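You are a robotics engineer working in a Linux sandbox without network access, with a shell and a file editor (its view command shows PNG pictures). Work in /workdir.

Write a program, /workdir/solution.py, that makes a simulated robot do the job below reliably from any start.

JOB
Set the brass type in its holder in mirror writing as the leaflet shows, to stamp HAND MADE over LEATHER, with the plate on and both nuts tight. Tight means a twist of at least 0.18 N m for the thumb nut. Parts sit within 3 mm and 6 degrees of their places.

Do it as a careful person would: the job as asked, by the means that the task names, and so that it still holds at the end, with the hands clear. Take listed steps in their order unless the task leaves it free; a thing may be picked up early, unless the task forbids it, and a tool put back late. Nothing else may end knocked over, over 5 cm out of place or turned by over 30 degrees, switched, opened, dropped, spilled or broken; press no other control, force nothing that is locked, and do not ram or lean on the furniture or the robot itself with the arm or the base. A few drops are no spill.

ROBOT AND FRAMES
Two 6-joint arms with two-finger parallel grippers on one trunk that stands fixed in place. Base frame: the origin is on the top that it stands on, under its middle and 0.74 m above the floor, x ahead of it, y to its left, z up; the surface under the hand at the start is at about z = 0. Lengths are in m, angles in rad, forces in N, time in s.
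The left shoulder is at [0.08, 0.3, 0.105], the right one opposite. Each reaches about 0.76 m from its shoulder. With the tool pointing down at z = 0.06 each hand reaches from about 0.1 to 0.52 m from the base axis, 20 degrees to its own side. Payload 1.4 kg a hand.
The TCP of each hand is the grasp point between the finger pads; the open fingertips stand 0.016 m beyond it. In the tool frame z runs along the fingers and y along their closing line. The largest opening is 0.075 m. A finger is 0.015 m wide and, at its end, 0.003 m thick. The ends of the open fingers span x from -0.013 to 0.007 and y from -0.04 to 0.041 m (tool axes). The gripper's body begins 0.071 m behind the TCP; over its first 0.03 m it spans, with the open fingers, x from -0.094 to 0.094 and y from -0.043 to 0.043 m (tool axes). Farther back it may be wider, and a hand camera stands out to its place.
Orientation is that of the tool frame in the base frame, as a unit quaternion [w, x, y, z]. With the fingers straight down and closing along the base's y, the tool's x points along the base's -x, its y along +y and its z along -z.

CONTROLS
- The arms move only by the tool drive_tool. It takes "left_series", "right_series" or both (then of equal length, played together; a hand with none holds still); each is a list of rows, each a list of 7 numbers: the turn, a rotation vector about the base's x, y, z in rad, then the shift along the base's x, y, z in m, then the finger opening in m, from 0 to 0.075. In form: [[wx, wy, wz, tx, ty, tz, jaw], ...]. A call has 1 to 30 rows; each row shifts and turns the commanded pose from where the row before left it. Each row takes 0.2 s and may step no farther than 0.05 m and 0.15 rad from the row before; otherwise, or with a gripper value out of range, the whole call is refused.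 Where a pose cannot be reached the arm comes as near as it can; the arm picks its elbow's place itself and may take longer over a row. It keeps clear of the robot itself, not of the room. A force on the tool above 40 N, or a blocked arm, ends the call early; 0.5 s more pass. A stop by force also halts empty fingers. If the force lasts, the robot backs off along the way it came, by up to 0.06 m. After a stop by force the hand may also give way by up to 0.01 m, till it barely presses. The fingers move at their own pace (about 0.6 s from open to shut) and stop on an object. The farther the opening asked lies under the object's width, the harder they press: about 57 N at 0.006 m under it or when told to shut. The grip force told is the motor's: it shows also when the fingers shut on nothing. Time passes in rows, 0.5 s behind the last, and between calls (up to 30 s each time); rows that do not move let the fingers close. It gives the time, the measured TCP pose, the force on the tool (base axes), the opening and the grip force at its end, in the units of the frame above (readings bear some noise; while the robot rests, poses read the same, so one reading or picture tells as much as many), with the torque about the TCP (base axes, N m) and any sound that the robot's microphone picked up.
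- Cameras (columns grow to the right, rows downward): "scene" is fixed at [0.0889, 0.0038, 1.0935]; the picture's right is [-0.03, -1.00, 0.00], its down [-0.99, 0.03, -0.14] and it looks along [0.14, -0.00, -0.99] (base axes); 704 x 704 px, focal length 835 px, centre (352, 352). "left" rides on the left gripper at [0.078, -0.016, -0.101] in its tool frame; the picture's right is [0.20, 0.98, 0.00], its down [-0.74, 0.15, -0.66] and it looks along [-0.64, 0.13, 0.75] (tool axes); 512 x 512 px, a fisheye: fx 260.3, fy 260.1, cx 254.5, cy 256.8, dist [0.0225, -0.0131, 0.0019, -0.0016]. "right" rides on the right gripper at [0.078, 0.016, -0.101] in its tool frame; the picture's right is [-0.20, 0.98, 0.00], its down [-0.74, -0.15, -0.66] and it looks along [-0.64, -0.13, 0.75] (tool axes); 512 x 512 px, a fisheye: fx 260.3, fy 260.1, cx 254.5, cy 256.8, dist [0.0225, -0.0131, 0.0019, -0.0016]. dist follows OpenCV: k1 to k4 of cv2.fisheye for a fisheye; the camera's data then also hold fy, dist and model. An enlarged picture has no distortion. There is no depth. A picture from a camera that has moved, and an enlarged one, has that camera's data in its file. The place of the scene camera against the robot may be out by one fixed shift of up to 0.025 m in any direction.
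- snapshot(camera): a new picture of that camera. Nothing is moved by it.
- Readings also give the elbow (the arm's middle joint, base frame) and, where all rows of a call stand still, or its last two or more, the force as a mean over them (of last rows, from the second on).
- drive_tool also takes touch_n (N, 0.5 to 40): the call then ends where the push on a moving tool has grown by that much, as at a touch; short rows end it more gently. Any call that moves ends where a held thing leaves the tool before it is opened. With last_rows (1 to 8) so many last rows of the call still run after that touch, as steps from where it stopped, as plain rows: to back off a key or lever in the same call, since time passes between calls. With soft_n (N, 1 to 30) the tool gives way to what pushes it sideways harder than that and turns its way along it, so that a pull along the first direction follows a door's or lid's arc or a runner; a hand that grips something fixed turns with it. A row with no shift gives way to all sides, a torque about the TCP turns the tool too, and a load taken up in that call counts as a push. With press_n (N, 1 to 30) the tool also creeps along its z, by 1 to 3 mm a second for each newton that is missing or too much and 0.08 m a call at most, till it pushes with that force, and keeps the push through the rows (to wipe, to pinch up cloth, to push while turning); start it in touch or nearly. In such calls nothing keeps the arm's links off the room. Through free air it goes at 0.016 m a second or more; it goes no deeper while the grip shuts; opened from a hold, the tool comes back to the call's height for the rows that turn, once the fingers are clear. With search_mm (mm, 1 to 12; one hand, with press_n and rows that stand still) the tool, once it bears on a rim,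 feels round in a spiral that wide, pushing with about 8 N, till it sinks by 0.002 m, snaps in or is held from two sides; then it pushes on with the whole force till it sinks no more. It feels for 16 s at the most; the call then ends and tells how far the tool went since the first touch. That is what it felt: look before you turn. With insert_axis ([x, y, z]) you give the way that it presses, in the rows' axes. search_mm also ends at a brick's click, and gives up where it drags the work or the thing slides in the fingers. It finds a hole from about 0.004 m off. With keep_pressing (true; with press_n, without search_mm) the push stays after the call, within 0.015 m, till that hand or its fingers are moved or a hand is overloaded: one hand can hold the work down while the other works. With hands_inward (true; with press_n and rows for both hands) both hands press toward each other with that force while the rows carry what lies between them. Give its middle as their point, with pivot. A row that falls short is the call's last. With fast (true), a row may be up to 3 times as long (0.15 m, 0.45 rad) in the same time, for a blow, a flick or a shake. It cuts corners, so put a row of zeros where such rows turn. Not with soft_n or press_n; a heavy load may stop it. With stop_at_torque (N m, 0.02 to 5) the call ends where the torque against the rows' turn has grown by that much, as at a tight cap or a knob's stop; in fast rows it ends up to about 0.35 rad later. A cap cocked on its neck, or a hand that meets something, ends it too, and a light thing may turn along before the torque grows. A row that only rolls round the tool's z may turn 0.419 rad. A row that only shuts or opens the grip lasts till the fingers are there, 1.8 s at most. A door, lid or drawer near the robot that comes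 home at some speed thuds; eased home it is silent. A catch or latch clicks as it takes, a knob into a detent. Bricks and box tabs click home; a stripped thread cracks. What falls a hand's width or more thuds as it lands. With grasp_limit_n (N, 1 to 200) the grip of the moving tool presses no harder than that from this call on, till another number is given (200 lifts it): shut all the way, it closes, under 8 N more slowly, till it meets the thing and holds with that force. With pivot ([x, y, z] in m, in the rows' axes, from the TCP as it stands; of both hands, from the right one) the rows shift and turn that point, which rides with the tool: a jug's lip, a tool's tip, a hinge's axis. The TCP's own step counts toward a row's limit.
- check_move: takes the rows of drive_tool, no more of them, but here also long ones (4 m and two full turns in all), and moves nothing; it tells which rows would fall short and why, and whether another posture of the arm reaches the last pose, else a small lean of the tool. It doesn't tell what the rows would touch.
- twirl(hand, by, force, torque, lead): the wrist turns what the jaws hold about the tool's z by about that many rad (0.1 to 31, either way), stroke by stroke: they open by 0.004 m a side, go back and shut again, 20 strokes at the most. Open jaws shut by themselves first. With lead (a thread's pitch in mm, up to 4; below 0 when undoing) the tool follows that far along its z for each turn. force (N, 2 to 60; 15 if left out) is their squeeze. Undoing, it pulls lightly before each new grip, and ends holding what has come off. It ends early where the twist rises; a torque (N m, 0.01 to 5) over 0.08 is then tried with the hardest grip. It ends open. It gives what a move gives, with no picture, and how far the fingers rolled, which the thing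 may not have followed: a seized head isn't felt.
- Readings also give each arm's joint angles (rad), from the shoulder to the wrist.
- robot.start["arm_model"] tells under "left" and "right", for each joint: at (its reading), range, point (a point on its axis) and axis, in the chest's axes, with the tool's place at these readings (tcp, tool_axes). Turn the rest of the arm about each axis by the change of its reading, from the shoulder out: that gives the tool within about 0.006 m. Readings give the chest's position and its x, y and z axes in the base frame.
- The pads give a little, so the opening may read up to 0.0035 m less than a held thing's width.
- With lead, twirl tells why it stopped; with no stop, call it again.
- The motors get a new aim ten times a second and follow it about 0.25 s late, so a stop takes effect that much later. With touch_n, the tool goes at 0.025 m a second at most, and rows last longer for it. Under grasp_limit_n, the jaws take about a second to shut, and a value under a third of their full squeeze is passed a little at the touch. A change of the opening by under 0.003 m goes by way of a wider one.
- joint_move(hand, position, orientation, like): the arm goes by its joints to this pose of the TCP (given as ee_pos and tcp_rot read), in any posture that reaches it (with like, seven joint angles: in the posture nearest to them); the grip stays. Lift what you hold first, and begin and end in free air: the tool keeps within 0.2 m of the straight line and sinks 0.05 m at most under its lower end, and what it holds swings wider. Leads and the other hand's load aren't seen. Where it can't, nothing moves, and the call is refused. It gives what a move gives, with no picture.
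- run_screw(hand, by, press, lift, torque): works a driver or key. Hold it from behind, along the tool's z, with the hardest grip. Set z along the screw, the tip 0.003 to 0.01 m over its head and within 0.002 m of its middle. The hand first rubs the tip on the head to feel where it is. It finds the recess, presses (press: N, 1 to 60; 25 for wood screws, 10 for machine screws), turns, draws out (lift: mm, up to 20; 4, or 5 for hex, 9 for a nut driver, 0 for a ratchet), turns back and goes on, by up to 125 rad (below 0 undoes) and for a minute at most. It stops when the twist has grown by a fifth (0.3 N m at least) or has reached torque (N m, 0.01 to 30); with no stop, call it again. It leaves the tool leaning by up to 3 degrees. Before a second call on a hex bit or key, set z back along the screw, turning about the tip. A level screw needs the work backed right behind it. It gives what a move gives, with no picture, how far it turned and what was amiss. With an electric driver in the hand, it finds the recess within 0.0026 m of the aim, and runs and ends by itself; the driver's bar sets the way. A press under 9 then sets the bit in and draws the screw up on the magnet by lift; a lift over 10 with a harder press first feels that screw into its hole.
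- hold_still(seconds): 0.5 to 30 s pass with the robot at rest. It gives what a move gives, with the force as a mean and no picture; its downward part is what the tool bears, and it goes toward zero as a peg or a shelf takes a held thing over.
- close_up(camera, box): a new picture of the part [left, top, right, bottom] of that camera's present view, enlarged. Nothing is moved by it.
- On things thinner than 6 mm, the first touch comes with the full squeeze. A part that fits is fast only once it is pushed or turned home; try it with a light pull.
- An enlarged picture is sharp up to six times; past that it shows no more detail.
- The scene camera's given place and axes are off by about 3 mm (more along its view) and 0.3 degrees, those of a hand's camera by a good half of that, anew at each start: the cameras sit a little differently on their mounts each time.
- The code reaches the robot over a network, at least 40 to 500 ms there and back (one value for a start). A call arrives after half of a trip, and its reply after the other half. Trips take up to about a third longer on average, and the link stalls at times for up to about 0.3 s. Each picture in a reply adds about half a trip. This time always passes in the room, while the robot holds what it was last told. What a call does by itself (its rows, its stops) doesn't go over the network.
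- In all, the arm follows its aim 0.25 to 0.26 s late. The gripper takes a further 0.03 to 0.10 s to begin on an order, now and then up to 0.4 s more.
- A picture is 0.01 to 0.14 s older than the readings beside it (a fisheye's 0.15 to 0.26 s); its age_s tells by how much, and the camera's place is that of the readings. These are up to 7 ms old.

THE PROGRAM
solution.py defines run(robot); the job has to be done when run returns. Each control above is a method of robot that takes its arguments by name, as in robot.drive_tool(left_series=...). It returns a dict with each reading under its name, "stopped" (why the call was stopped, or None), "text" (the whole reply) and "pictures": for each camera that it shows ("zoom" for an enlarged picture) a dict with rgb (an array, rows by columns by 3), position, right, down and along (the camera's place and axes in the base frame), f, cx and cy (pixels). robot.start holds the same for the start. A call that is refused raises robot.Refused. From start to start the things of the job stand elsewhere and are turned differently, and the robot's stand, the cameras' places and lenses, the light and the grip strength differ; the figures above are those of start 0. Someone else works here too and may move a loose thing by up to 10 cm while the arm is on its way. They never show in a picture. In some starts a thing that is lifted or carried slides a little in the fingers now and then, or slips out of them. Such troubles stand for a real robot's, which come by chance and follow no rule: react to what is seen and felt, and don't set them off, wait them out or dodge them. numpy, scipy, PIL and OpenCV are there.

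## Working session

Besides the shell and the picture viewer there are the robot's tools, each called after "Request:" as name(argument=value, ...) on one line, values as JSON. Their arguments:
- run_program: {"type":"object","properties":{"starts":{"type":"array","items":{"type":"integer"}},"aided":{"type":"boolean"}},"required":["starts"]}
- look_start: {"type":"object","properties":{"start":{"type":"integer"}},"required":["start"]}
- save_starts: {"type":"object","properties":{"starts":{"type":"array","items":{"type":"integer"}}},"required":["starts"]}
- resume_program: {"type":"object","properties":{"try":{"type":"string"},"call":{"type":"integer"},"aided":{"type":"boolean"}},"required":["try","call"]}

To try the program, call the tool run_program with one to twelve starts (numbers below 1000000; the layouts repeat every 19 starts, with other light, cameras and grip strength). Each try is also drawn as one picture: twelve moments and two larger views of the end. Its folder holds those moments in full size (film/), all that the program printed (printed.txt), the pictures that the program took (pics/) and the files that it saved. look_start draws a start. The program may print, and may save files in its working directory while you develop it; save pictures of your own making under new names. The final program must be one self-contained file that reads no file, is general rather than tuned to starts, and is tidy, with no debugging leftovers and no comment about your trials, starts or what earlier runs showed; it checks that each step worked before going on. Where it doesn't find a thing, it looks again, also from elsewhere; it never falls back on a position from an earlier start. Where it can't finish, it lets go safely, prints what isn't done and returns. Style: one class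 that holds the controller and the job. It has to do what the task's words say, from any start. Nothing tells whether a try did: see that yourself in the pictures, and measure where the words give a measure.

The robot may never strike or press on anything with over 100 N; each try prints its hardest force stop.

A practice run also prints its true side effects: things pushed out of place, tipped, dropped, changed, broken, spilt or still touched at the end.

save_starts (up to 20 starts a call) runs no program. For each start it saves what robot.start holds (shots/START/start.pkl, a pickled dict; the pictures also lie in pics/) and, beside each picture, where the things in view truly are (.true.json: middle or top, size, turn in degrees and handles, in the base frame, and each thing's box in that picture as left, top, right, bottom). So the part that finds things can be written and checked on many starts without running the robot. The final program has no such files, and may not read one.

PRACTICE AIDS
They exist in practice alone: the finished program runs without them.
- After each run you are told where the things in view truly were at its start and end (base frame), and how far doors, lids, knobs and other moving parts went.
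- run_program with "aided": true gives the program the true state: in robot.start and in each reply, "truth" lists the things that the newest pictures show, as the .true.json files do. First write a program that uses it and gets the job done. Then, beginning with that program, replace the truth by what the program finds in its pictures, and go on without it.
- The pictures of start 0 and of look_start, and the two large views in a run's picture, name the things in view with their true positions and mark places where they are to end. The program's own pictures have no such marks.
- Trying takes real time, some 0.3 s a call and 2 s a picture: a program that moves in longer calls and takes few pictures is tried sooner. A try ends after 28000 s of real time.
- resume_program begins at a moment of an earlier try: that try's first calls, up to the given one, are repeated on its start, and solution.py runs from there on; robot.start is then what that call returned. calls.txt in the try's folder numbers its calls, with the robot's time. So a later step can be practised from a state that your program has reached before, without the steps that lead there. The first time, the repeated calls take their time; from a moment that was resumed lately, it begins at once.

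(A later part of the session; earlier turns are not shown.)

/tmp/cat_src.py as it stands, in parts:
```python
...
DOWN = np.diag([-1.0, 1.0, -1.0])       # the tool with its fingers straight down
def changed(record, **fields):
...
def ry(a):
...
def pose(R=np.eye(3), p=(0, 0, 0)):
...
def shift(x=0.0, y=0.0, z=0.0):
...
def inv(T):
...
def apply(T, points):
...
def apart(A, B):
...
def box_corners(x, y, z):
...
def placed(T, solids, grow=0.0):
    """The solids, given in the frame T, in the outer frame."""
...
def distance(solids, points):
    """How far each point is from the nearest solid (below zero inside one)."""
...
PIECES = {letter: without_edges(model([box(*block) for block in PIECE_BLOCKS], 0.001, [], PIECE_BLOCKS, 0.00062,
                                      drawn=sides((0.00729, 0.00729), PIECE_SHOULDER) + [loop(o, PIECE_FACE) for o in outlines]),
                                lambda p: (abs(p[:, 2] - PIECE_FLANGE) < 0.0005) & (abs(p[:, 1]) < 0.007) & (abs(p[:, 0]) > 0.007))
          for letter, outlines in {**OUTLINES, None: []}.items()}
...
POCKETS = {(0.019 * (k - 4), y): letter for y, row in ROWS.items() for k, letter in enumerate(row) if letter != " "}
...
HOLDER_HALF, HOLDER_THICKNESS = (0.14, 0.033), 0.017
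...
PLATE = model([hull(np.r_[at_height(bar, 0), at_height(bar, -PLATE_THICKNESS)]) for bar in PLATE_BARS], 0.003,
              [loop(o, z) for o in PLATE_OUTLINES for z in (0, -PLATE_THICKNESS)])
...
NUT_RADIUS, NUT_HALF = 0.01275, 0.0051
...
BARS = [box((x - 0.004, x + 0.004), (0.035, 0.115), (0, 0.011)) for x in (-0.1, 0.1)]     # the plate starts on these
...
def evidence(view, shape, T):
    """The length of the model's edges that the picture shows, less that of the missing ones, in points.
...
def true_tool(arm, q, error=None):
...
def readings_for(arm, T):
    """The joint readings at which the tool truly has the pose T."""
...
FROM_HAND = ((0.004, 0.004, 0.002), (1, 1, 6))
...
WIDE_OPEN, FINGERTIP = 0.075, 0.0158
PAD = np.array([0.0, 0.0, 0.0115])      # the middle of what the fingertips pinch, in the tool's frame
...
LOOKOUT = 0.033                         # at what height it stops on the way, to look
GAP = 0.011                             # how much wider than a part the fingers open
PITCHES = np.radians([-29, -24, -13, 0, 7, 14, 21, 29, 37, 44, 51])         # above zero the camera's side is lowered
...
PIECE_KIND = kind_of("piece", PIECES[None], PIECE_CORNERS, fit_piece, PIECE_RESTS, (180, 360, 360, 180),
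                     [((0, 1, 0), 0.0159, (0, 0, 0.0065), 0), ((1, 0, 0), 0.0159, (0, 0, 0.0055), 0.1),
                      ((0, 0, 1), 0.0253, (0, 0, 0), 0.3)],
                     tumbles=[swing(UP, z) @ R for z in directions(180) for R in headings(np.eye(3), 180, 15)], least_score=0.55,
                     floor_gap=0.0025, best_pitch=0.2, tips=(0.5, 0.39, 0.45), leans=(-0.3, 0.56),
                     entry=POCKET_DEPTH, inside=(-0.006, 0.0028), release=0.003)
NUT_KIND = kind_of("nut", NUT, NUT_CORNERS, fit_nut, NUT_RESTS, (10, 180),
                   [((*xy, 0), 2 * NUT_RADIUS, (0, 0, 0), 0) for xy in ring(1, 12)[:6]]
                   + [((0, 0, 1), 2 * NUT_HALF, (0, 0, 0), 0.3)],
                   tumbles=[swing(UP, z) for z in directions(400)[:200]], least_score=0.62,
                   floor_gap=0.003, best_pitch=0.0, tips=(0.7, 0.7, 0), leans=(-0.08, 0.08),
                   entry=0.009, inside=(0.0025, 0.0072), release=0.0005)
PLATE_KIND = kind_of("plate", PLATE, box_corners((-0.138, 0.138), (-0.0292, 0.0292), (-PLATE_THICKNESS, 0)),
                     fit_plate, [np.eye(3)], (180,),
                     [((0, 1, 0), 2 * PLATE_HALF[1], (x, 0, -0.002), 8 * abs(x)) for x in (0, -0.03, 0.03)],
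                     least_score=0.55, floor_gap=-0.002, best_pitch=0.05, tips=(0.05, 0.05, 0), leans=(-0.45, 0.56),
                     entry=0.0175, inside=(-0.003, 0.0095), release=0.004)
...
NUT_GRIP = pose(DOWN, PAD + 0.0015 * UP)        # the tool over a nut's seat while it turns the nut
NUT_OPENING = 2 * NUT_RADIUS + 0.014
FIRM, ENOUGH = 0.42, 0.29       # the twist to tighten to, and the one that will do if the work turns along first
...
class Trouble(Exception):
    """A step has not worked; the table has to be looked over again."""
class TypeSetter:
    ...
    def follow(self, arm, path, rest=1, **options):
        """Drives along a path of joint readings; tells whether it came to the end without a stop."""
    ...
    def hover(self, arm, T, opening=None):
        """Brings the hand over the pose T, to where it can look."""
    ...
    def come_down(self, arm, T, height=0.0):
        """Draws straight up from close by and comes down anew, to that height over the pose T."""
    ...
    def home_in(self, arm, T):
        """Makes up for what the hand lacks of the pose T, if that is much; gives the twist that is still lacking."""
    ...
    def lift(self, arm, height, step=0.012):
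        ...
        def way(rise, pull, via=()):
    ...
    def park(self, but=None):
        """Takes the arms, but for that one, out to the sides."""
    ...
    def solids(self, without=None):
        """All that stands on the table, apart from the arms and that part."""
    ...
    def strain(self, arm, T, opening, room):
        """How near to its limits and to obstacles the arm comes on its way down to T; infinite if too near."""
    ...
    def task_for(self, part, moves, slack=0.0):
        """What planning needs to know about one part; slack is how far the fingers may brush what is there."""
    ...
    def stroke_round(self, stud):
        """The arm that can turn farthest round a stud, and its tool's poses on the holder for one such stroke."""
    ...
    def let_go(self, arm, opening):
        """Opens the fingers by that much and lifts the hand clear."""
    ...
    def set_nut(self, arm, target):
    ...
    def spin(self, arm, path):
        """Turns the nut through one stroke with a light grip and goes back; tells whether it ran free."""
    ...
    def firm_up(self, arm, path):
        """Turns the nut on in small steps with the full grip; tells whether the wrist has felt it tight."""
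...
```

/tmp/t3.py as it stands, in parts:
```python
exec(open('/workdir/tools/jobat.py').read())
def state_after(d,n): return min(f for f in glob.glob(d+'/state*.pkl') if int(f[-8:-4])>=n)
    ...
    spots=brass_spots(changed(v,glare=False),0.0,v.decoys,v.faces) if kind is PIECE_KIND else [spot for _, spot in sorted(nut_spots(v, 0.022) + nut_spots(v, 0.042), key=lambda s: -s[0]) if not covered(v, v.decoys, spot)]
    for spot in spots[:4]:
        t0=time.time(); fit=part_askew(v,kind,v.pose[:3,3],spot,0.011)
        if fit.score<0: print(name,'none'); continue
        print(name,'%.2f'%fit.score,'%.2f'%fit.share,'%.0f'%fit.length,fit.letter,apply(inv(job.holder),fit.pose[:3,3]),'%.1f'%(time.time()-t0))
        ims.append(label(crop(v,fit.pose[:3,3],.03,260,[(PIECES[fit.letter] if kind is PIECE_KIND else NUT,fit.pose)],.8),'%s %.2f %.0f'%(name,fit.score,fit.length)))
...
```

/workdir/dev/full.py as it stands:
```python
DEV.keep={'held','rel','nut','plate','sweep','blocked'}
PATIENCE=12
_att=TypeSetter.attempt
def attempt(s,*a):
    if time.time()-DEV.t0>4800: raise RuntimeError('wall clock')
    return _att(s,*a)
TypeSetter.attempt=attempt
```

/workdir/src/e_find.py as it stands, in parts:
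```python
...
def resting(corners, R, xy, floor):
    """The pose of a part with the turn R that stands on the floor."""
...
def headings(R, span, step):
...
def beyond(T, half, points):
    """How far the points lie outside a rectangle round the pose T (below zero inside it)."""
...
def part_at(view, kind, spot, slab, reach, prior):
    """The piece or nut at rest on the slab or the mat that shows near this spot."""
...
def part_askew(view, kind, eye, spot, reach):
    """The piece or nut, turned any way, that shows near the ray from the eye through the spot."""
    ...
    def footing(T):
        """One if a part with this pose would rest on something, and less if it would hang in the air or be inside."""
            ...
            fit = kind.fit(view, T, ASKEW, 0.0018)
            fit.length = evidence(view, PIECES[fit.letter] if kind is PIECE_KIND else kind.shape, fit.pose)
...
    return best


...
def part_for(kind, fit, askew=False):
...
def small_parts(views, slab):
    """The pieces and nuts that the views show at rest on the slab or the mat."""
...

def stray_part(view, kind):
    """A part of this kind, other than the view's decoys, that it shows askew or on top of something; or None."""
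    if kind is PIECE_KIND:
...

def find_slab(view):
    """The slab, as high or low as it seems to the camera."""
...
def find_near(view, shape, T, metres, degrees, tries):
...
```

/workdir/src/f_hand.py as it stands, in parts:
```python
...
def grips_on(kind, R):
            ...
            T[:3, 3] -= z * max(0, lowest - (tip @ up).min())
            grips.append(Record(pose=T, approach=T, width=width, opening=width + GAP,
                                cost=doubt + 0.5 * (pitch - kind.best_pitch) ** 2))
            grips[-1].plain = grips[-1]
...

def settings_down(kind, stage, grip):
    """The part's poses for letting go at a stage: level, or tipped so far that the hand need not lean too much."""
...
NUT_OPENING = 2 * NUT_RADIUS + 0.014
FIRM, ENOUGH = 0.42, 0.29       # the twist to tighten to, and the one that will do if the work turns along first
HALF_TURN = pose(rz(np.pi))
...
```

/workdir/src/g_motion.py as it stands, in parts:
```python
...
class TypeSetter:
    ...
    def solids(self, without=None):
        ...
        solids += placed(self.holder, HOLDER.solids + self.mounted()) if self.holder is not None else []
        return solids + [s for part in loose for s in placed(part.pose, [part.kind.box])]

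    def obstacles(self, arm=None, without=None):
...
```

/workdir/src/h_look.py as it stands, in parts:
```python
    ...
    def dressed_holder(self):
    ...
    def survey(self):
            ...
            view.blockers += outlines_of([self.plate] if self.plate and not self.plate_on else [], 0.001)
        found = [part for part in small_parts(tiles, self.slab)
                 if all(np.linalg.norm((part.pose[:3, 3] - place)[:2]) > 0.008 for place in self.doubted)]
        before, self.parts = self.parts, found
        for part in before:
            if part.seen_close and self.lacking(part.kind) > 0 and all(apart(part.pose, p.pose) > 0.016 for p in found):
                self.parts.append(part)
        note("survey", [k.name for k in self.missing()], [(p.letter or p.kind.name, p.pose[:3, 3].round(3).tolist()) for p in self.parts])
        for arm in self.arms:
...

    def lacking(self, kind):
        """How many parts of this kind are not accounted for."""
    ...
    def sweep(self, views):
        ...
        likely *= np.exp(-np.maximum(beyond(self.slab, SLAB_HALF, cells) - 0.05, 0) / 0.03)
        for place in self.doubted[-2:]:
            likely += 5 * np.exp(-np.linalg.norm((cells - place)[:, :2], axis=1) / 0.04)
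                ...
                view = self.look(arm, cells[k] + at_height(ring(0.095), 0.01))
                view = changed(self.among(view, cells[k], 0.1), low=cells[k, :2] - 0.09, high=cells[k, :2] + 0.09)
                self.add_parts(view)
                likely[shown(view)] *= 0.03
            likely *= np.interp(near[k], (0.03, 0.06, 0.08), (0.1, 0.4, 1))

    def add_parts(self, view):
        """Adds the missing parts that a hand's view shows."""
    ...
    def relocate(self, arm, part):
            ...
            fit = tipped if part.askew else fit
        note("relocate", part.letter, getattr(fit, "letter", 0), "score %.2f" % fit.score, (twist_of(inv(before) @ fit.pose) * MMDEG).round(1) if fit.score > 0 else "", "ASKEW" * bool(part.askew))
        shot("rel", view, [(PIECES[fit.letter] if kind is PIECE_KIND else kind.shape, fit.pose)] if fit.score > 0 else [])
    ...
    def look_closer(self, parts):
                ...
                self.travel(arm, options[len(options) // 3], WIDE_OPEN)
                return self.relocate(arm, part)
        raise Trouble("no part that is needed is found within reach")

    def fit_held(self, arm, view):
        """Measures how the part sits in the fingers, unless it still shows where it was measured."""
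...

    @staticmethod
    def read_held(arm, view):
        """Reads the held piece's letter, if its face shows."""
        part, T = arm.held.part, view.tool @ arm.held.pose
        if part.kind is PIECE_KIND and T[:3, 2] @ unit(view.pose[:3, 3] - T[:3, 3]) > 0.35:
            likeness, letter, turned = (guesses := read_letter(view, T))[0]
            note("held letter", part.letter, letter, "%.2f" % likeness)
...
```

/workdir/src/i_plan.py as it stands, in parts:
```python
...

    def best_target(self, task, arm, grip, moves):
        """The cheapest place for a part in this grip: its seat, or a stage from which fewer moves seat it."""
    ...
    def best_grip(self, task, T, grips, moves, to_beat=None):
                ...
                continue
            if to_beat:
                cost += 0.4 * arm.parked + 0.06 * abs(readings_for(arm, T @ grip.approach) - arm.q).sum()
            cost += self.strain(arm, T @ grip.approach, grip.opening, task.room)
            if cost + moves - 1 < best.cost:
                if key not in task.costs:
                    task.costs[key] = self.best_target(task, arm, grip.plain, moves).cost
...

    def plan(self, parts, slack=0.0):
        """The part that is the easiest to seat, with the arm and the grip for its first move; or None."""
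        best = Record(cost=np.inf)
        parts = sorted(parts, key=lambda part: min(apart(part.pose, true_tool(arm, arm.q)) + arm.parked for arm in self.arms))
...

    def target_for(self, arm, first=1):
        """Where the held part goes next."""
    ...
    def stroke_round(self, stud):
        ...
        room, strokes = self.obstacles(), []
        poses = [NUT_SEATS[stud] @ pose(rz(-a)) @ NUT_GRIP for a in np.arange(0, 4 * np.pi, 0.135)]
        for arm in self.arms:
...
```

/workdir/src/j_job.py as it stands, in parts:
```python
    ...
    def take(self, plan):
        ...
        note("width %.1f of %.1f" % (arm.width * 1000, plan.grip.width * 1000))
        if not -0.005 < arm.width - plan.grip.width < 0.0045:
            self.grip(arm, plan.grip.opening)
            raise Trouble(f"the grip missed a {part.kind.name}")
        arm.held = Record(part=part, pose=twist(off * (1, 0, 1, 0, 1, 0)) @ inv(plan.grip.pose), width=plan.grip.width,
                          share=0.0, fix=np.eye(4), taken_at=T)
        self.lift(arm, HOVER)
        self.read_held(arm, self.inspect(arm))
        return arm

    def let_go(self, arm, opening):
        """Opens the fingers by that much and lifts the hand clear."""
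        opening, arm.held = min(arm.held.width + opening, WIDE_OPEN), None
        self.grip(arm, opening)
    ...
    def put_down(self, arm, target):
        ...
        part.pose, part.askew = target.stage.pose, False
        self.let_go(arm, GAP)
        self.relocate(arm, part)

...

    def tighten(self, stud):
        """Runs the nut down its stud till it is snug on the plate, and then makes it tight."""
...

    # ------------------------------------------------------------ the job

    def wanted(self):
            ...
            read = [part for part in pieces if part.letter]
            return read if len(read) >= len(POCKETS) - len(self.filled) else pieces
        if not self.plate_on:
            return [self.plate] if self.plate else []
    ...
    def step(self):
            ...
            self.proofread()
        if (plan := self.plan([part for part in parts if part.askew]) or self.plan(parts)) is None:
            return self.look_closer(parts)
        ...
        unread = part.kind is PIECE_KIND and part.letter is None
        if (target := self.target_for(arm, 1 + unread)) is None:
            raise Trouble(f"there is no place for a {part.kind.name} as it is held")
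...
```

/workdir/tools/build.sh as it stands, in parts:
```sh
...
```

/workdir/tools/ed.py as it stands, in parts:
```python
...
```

View /tmp/m.png

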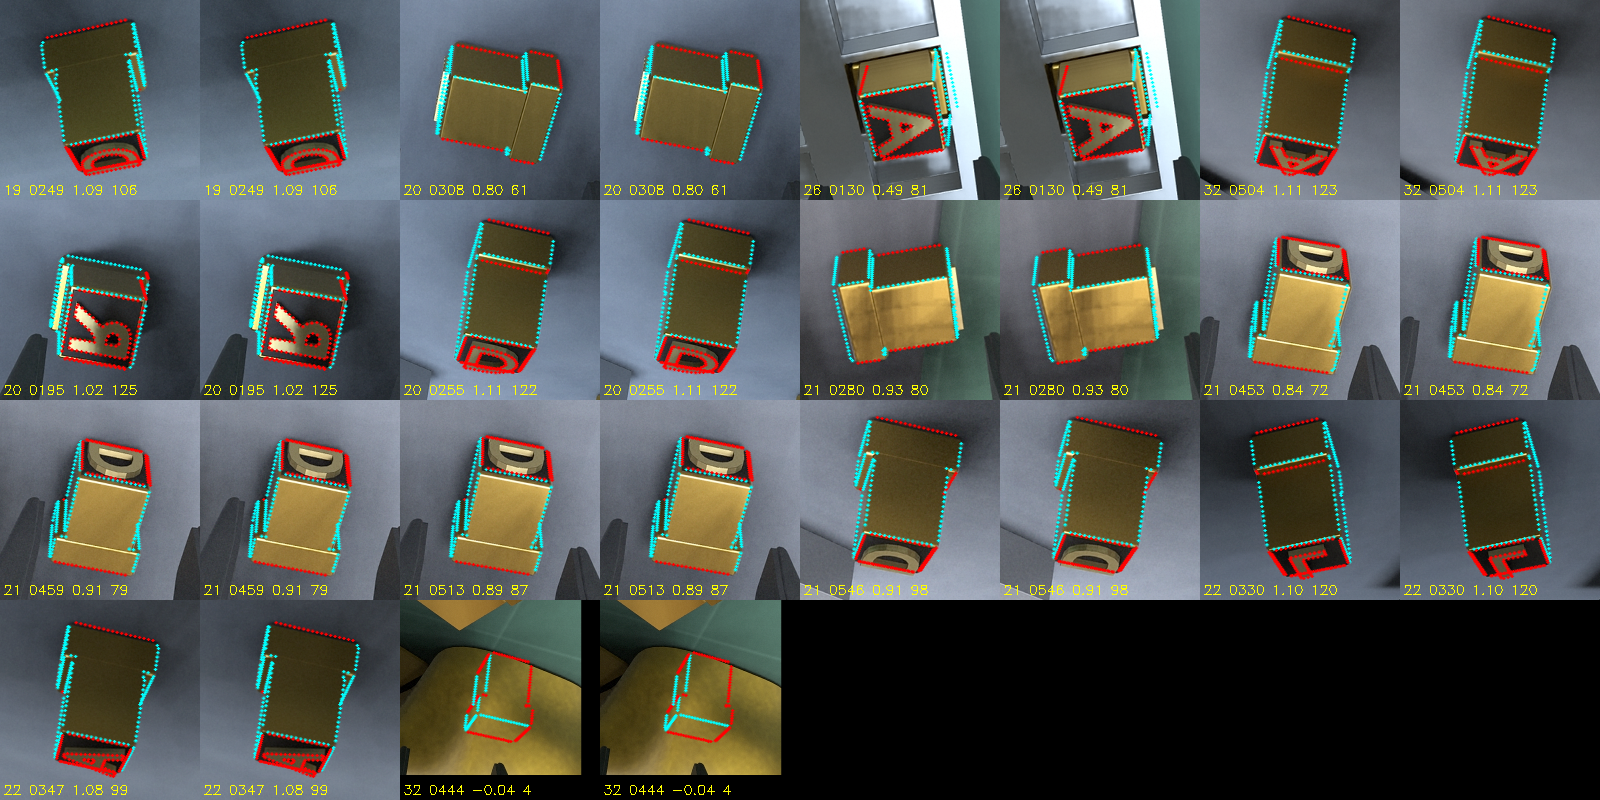

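```bash
cd /workdir && cat > /tmp/ed7.py <<'EOF'
import sys; sys.path.insert(0,'/workdir/tools')
from ed import *
# ---- hand
sub('f_hand','''            grips.append(Record(pose=T, approach=T, width=width, opening=width + GAP,
''','''            grips.append(Record(pose=T, approach=T, width=width, opening=width + GAP, blind=False,
''','''def settings_down(''','''def grabs_on(part):
    """Grips from above across a part that lies any way, the best first; how it then sits in the fingers is not known."""
    corners, grabs = part.kind.corners @ part.pose[:3, :3].T, []
    axes = [part.pose[:3, :3] @ axis for axis, _, _, _ in part.kind.holds]
    narrowest = min(headings(np.eye(3), 180, 2), key=lambda R: np.ptp(corners @ R[:, 1]))
    for R, pitch, aside, higher in itertools.product(headings(narrowest, 360, 15), PITCHES[1:-1:2], (0, 0.004, -0.004),
                                                     np.arange(-0.002, corners[:, 2].max(), 0.003)):
        across, tool = corners @ R[:, 1], R @ ry(-pitch) @ DOWN
        T = pose(part.pose[:3, :3].T) @ pose(tool, R @ (aside, (across.min() + across.max()) / 2, higher) - tool @ PAD)
        grabs.append(Record(pose=T, approach=T, width=min(width for _, width, _, _ in part.kind.holds), blind=True,
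                            opening=np.ptp(across) + GAP, cost=1.5 * math.acos(min(1, abs(axes @ R[:, 1]).max()))
                            + 20 * np.ptp(across) + 70 * (abs(aside) + higher) + 0.5 * (pitch - 0.1) ** 2))
    return sorted(grabs, key=lambda grab: grab.cost)


def settings_down(''')
# ---- solids
sub('g_motion','''        return solids + [s for part in loose for s in placed(part.pose, [part.kind.box])]
''','''        return solids + [s for part in loose for s in placed(part.pose, PLATE.solids if part is self.plate else [part.kind.box])]
''')
# ---- looking
sub('h_look','''        found = [part for part in small_parts(tiles, self.slab)
                 if all(np.linalg.norm((part.pose[:3, 3] - place)[:2]) > 0.008 for place in self.doubted)]
        before, self.parts = self.parts, found
        for part in before:
            if part.seen_close and self.lacking(part.kind) > 0 and all(apart(part.pose, p.pose) > 0.016 for p in found):
                self.parts.append(part)
''','''        before, self.parts = self.parts, []
        self.admit(part for part in before if part.askew)
        self.admit(part for part in small_parts(tiles, self.slab)
                   if all(np.linalg.norm((part.pose[:3, 3] - place)[:2]) > 0.008 for place in self.doubted))
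        self.admit(part for part in before if part.seen_close and self.lacking(part.kind) > 0)
''','''    def lacking(self, kind):''','''    def admit(self, parts):
        """Adds to the loose parts those that are new, and for which there is room where they seem to lie."""
        for part in parts:
            if all(apart(part.pose, other.pose) > 0.014 for other in self.parts) \\
                    and (part.askew or distance(self.solids() + placed(self.slab, BARS), part.pose[:3, 3]) > 0.002):
                self.parts.append(part)

    def lacking(self, kind):''','self.doubted[-2:]','self.doubted[-3:]','''                view = changed(self.among(view, cells[k], 0.1), low=cells[k, :2] - 0.09, high=cells[k, :2] + 0.09)
                self.add_parts(view)
                likely[shown(view)] *= 0.03
''','''                view.low, view.high = cells[k, :2] - 0.09, cells[k, :2] + 0.09
                self.add_parts(view, cells[k])
                likely[shown(self.among(view, cells[k], 0.1))] *= 0.03
''')
between('h_look','    def add_parts','        note("relocate"','''    def add_parts(self, view, middle):
        """Adds the missing parts that a hand's view shows round the middle."""
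        self.refit_holder(view, middle)
        known = len(self.parts)
        self.admit(small_parts([self.among(view, middle, 0.1)], self.slab))
        for kind in self.missing():
            self.admit(stray_parts(self.among(view, middle, 0.1), kind))
        for part in self.parts[known:]:
            part.seen_close = True
        note("sweep", middle.round(3), [(p.letter or p.kind.name, p.askew, p.pose[:3, 3].round(3).tolist()) for p in self.parts[known:]])
        shot("sweep", view, [(p.kind.shape, p.pose) for p in self.parts[known:]])

    def refit_holder(self, view, place):
        """Measures the holder anew, if it is near the place and shows well."""
        if beyond(self.holder, HOLDER_HALF, place) < 0.05:
            fit = find_near(view, self.dressed_holder(), self.holder, 0.003, 0.7, 20)
            self.holder = fit.pose if fit.share > 0.6 and fit.count > 100 else self.holder

    def refit_small(self, arm, part):
        """A close view of a piece or a nut, and the part's fit in it: at rest, unless it shows better askew."""
        middle = part.pose[:3, 3]
        view = self.look(arm, middle + box_corners(*[(-1, 1)] * 3) * (0.034 if part.askew else 0.024))
        if part.askew:
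            self.refit_holder(view, middle)
        view = self.among(view, middle, 0.03, part)
        fit = part_at(view, part.kind, middle, self.slab, 0.016, FROM_HAND)
        if part.askew or fit.score < 0.68:
            eye = part.seen_from if part.askew else view.pose[:3, 3]
            tipped = part_askew(view, part.kind, eye, middle, 0.008 if part.askew else 0.012)
            room = fit.score > 0 and distance(view.ground, fit.pose[:3, 3]) > 0.002
            note("tipped %.2f %.0f" % (tipped.score, tipped.worth), "rest %.2f %.0f" % (fit.score, room and worth_of(view, part.kind, fit)))
            part.askew, part.seen_from = not room or tipped.worth > 1.15 * max(0.0, worth_of(view, part.kind, fit)), eye
            fit = tipped if part.askew else fit
        return view, fit

    def relocate(self, arm, part):
        """Finds a loose part anew from close by."""
        kind, before, middle = part.kind, part.pose, part.pose[:3, 3]
        if kind is PLATE_KIND:
            fit = find_near(view := self.look(arm), PLATE, before, 0.006, 1.5 if part.on_bars else 4, 40 if part.on_bars else 160)
            fit.score, fit.letter = fit.share, None
        else:
            view, fit = self.refit_small(arm, part)
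''')
sub('h_look','''                return self.relocate(arm, part)
        raise Trouble''','''                return self.relocate(arm, part)
        for part in parts:
            self.forget(part, part.pose[:3, 3])
        raise Trouble''')
sub('e_find','''            fit.length = evidence(view, PIECES[fit.letter] if kind is PIECE_KIND else kind.shape, fit.pose)
            fit.worth = fit.length * max(0.0, fit.score) * footing(fit.pose)
            best = fit if fit.worth > best.worth and fit.length > 35 else best
    return best
''','''            fit.worth = worth_of(view, kind, fit) * footing(fit.pose)
            best = fit if fit.worth > max(best.worth, 25) else best
    return best


def worth_of(view, kind, fit):
    """How much of the picture a part's fit explains, and how well."""
    return evidence(view, PIECES[fit.letter] if kind is PIECE_KIND else kind.shape, fit.pose) * max(0.0, fit.score)
''','''def stray_part(view, kind):
    """A part of this kind, other than the view's decoys, that it shows askew or on top of something; or None."""''',
'''def stray_parts(view, kind):
    """The part of this kind, if any, that the view shows best askew or on top of something, other than its decoys."""''')
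between('e_find','    for spot in spots[:4]:','def find_slab','''    fits = [part_askew(view, kind, view.pose[:3, 3], spot, 0.011) for spot in spots[:4]]
    note("askew", kind.name, [(spot.round(3).tolist(), "%.2f %.0f" % (fit.score, fit.worth)) for spot, fit in zip(spots, fits)])
    fits = [fit for fit in fits if fit.score > kind.least_score + 0.05 and distance(view.decoys, fit.pose[:3, 3]) > 0.001]
    return [changed(part_for(kind, fit, askew=True), seen_from=view.pose[:3, 3])
            for fit in sorted(fits, key=lambda fit: fit.worth)[-1:]]


''')
# ---- planning
sub('i_plan','''            if to_beat:
                cost += 0.4 * arm.parked + 0.06 * abs(readings_for(arm, T @ grip.approach) - arm.q).sum()
            cost += self.strain(arm, T @ grip.approach, grip.opening, task.room)
''','''            cost += self.strain(arm, T @ grip.approach, grip.opening, task.room)
            cost += self.detour(arm, T @ grip.approach) if to_beat else 0
''','''    def best_target(''','''    @staticmethod
    def detour(arm, T):
        """The cost of getting to the tool pose T from where the arm is."""
        return 0.4 * arm.parked + 0.06 * abs(readings_for(arm, T) - arm.q).sum()

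    def best_target(''','''    def plan(self, parts, slack=0.0):
        """The part that is the easiest to seat, with the arm and the grip for its first move; or None."""
''','''    def plan_moves(self, parts, slack):
        """The part that is the easiest to seat, with the arm and the grip for its first move; or None."""
''','''    def target_for(''','''    def plan_grab(self, parts, slack):
        """The easiest way of just getting hold of one of the parts, so as to set it down in the open; or None."""
        best = Record(cost=np.inf)
        for part in parts:
            room = self.task_for(part, 1, slack).room
            for grip, arm in itertools.product(grabs_on(part), self.arms):
                T = part.pose @ grip.pose
                cost = grip.cost + self.detour(arm, T)
                if cost < best.cost and (cost := cost + self.strain(arm, T, grip.opening, room)) < best.cost:
                    best = Record(cost=cost, part=part, arm=arm, grip=grip, moves=0)
        return best if best.cost < np.inf else None

    def plan(self, parts, slack=0.0):
        """What to take next, and how: first what lies askew, last what cannot be seated from where it lies; or None."""
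        small = [part for part in parts if part.kind is not PLATE_KIND]
        return self.plan_grab([part for part in small if part.askew], slack + 0.001) \\
            or self.plan_moves([part for part in parts if not part.askew or part.kind is PLATE_KIND], slack) \\
            or self.plan_grab([part for part in small if part.seen_close], slack + 0.002)

    def open_place_for(self, arm):
        """Where a part can be let go of just as it was taken up, but for its heading; or None."""
        held, best = arm.held, Record(cost=np.inf)
        task, taken = self.task_for(held.part, 2), held.taken_at @ held.pose
        for stage in task.stages:
            T = resting(held.part.kind.corners, stage.pose[:3, :3] @ taken[:3, :3], stage.pose[:3, 3], stage.floor)
            T = shift(z=max(0.002, stage.floor + 0.011 - apply(T @ inv(held.pose), PAD)[2])) @ T
            if not stage.rest and stage.cost < best.cost:
                cost = stage.cost + self.strain(arm, T @ inv(held.pose), arm.width + 2 * GAP, task.room)
                best = Record(cost=cost, stage=stage, pose=T, seat=None) if cost < best.cost else best
        return best if best.cost < np.inf else None

    def target_for(''')
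# ---- job
sub('j_job','''        if not -0.005 < arm.width - plan.grip.width < 0.0045:
''','''        if not -0.005 < arm.width - plan.grip.width < (WIDE_OPEN if plan.grip.blind else 0.0045):
''','share=0.0, fix=np.eye(4), taken_at=T)','share=0.0, fix=np.eye(4), taken_at=T, blind=plan.grip.blind)',
'''        self.read_held(arm, self.inspect(arm))
''','''        if not arm.held.blind:
            self.read_held(arm, self.inspect(arm))
''','min(arm.held.width + opening, WIDE_OPEN), None','min(max(arm.held.width, arm.width) + opening, WIDE_OPEN), None',
'''        self.inspect(arm)
        T = target.pose @ inv(arm.held.pose)
''','''        if arm.held.blind:
            part.letter = None
        else:
            self.inspect(arm)
        T = target.pose @ inv(arm.held.pose)
''','''        self.let_go(arm, GAP)
        self.relocate(arm, part)''','''        self.let_go(arm, GAP * (1 + arm.held.blind))
        self.relocate(arm, part)''',
'(plan := self.plan([part for part in parts if part.askew]) or self.plan(parts))','(plan := self.plan(parts))',
'(target := self.target_for(arm, 1 + unread))','(target := self.open_place_for(arm) if arm.held.blind else self.target_for(arm, 1 + unread))',
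'''            return read if len(read) >= len(POCKETS) - len(self.filled) else pieces
''','''            return read + [part for part in pieces if not part.letter and (part.askew or len(read) < len(POCKETS) - len(self.filled))]
''')
between('j_job','    def tighten(','    # ------------------------------------------------------------ the job','''    def run_down(self, arm, path, binds):
        """Gives the nut two turns, after backing it off if it binds; tells whether it became snug on the way."""
        if binds:
            self.follow(arm, path[1:])
            self.spin(arm, path[::-1])
            self.follow(arm, path[-2::-1])
        return not all(self.spin(arm, path) for _ in range(math.ceil(4 * np.pi / STROKE_STEP / (len(path) - 1))))

    def try_thread(self, arm, stud):
        """Pulls at the nut with a faint grip; if it comes off, its thread has not taken and it is put on anew."""
        T = true_tool(arm, arm.aim)
        self.grip(arm, 0.0, force=3)
        self.lift(arm, LOOKOUT, 0.004)
        self.grip(arm, 0.0)
        note("pulled %.1f" % (arm.width * 1000))
        if arm.width < 2 * NUT_RADIUS - 0.005:
            return self.grip(arm, NUT_OPENING)
        del self.nuts_on[stud]
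        arm.held = Record(part=part_for(NUT_KIND, Record(pose=T @ inv(NUT_GRIP), letter=None)), pose=inv(NUT_GRIP),
                          width=2 * NUT_RADIUS, share=0.0, fix=np.eye(4), taken_at=T, blind=False)
        self.inspect(arm)
        self.set_nut(arm, Record(place=stud, seat=inv(self.holder) @ T @ inv(NUT_GRIP)))

    def tighten(self, stud):
        """Runs the nut down its stud till it is snug on the plate, and then makes it tight."""
        arm, stroke = self.stroke_round(stud)
        self.park(but=arm)
        self.hover(arm, self.holder @ stroke[0], NUT_OPENING)
        snug, tight, lowest, stalled = False, False, np.inf, 0
        for _ in range(16):
            height = self.nut_height(arm, stud)
            down, (lowest, stalled) = height < 0.0025, (height, 0) if height < lowest - 0.001 else (lowest, stalled + 1)
            if tight and down:
                self.nuts_on[stud] = True
                return
            path, arm.aim = np.array([readings_for(arm, self.holder @ T) for T in stroke]), arm.q
            self.come_down(arm, self.holder @ stroke[0])
            self.home_in(arm, self.holder @ stroke[0])
            if stalled > 4:
                return self.try_thread(arm, stud)
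            if down and (snug or stalled == 3):
                snug, tight = False, self.firm_up(arm, path)
            else:
                snug, tight = self.run_down(arm, path, snug), False
            self.lift(arm, LOOKOUT)
        raise Trouble("a nut does not become tight")

''')
sub('i_plan','np.arange(0, 4 * np.pi, 0.135)','np.arange(0, 4 * np.pi, STROKE_STEP)')
sub('f_hand','FIRM, ENOUGH =','STROKE_STEP = 0.135\nFIRM, ENOUGH =')
EOF
python3 /tmp/ed7.py && sh tools/build.sh dev/full.py && sed -i 's/fit.length/fit.worth/g' /tmp/t3.py && sh tools/p3.sh
```

```text
2432 solution.py
0 1 0 **???AAABDDEEEFKMRT [('p', np.float64(0.97)), ('p', np.float64(0.93)), ('p', np.float64(0.84)), ('n', np.float64(0.86)), ('n', np.float64(0.89))] 28
1 2 0 **????AAABDEFHKLRT [('p', np.float64(0.97)), ('n', np.float64(0.91)), ('p', np.float64(0.98)), ('p', np.float64(0.93)), ('p', np.float64(0.92)), ('n', np.float64(0.88))] 32
2 0 0 **???AABDEEEFHHKLMRT [('p', np.float64(0.99)), ('p', np.float64(0.91)), ('p', np.float64(0.89)), ('n', np.float64(0.97)), ('n', np.float64(0.94))] 30
3 1 0 **???AAABDDEFHHKMNT [('p', np.float64(0.96)), ('p', np.float64(0.93)), ('p', np.float64(0.93)), ('n', np.float64(0.84)), ('n', np.float64(0.91))] 38
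4 0 0 *???AABDEEEFHHKLMNRT [('p', np.float64(0.86)), ('p', np.float64(0.83)), ('p', np.float64(0.8)), ('n', np.float64(0.9)), ('n', np.float64(0.88))] 35
5 0 0 **?AABDDEEEFHHKLMNRT [('p', np.float64(0.93)), ('n', np.float64(0.93)), ('n', np.float64(0.88))] 29
6 0 0 **?AABDDEEEFHHKLMNRT [('p', np.float64(0.86)), ('n', np.float64(0.92)), ('n', np.float64(0.86))] 39
7 0 0 **??AABDDEEFHHKLMNRT [('p', np.float64(0.89)), ('p', np.float64(0.97)), ('n', np.float64(0.9)), ('n', np.float64(0.93))] 30
8 0 0 **????AAABDDEEEFHKNR [('p', np.float64(0.91)), ('p', np.float64(0.94)), ('p', np.float64(0.87)), ('p', np.float64(0.87)), ('n', np.float64(0.79)), ('n', np.float64(0.84))] 39
9 0 0 **?AAABDDEEFHHKLMNRT [('n', np.float64(0.93)), ('p', np.float64(0.94)), ('n', np.float64(0.84))] 30
10 0 0 *??AAABDDEEEFHHKLMNT [('p', np.float64(0.89)), ('p', np.float64(0.85)), ('n', np.float64(0.89)), ('n', np.float64(0.95))] 31
12 1 0 *??AAABDDEEEFHKLMNR [('p', np.float64(0.94)), ('p', np.float64(0.93)), ('n', np.float64(0.9)), ('n', np.float64(0.91))] 36
13 1 1 **??AABDDEEFHHKLNRT [('p', np.float64(0.82)), ('p', np.float64(1.0)), ('n', np.float64(0.94))] 34
15 0 1 **?AAABDDEEFHHKLMNRT [('p', np.float64(0.93)), ('n', np.float64(0.87))] 27
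16 2 0 **??AAABDEEFKLMNRT [('p', np.float64(0.68)), ('p', np.float64(0.91)), ('n', np.float64(0.87)), ('n', np.float64(0.87))] 32
18 0 0 **?AAABDDEEFHHKLMNRT [('p', np.float64(0.87)), ('n', np.float64(0.94)), ('n', np.float64(0.94))] 37
```

View /tmp/m.png

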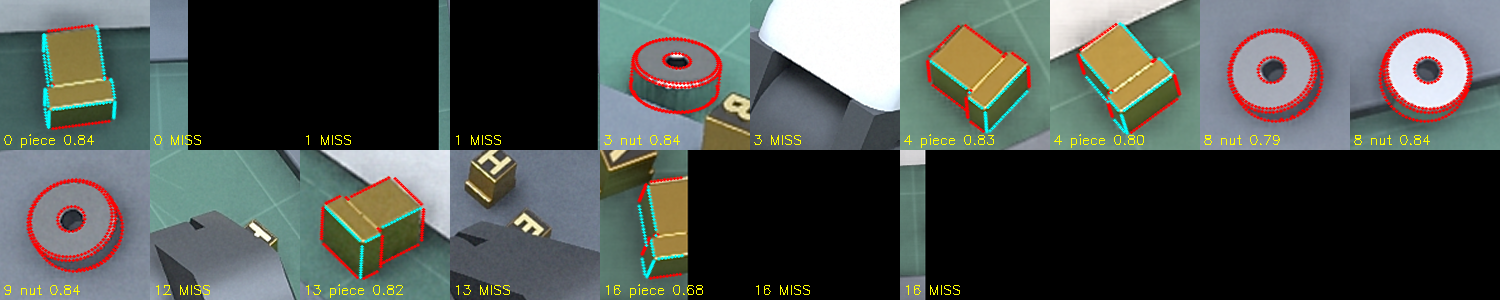

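```bash
cd /workdir; ls; wc -l src/*.py; ls tools dev
```

```text
base_dev.py
dev
e1.py
e2.py
e3.py
kin.py
pics
runs
shots
solution.py
src
start0
tools
trk.py
truth_all.txt
   226 src/a_geom.py
    87 src/b_parts.py
   233 src/c_vision.py
   101 src/d_arm.py
   376 src/e_find.py
   180 src/f_hand.py
   222 src/g_motion.py
   436 src/h_look.py
    13 src/head.py
   168 src/i_plan.py
   332 src/j_job.py
  2374 total
dev:
collect.py
few.py
fric.py
full.py
notes.py
nuts.py
pieces.py
smoke.py
srch.py
state.py
x.py

tools:
build.sh
ease.py
ed.py
jobat.py
lg.sh
lib.py
mon.sh
mont.py
p1.py
p2.py
p3.py
p3.sh
raw.py
state.py
u.py
```

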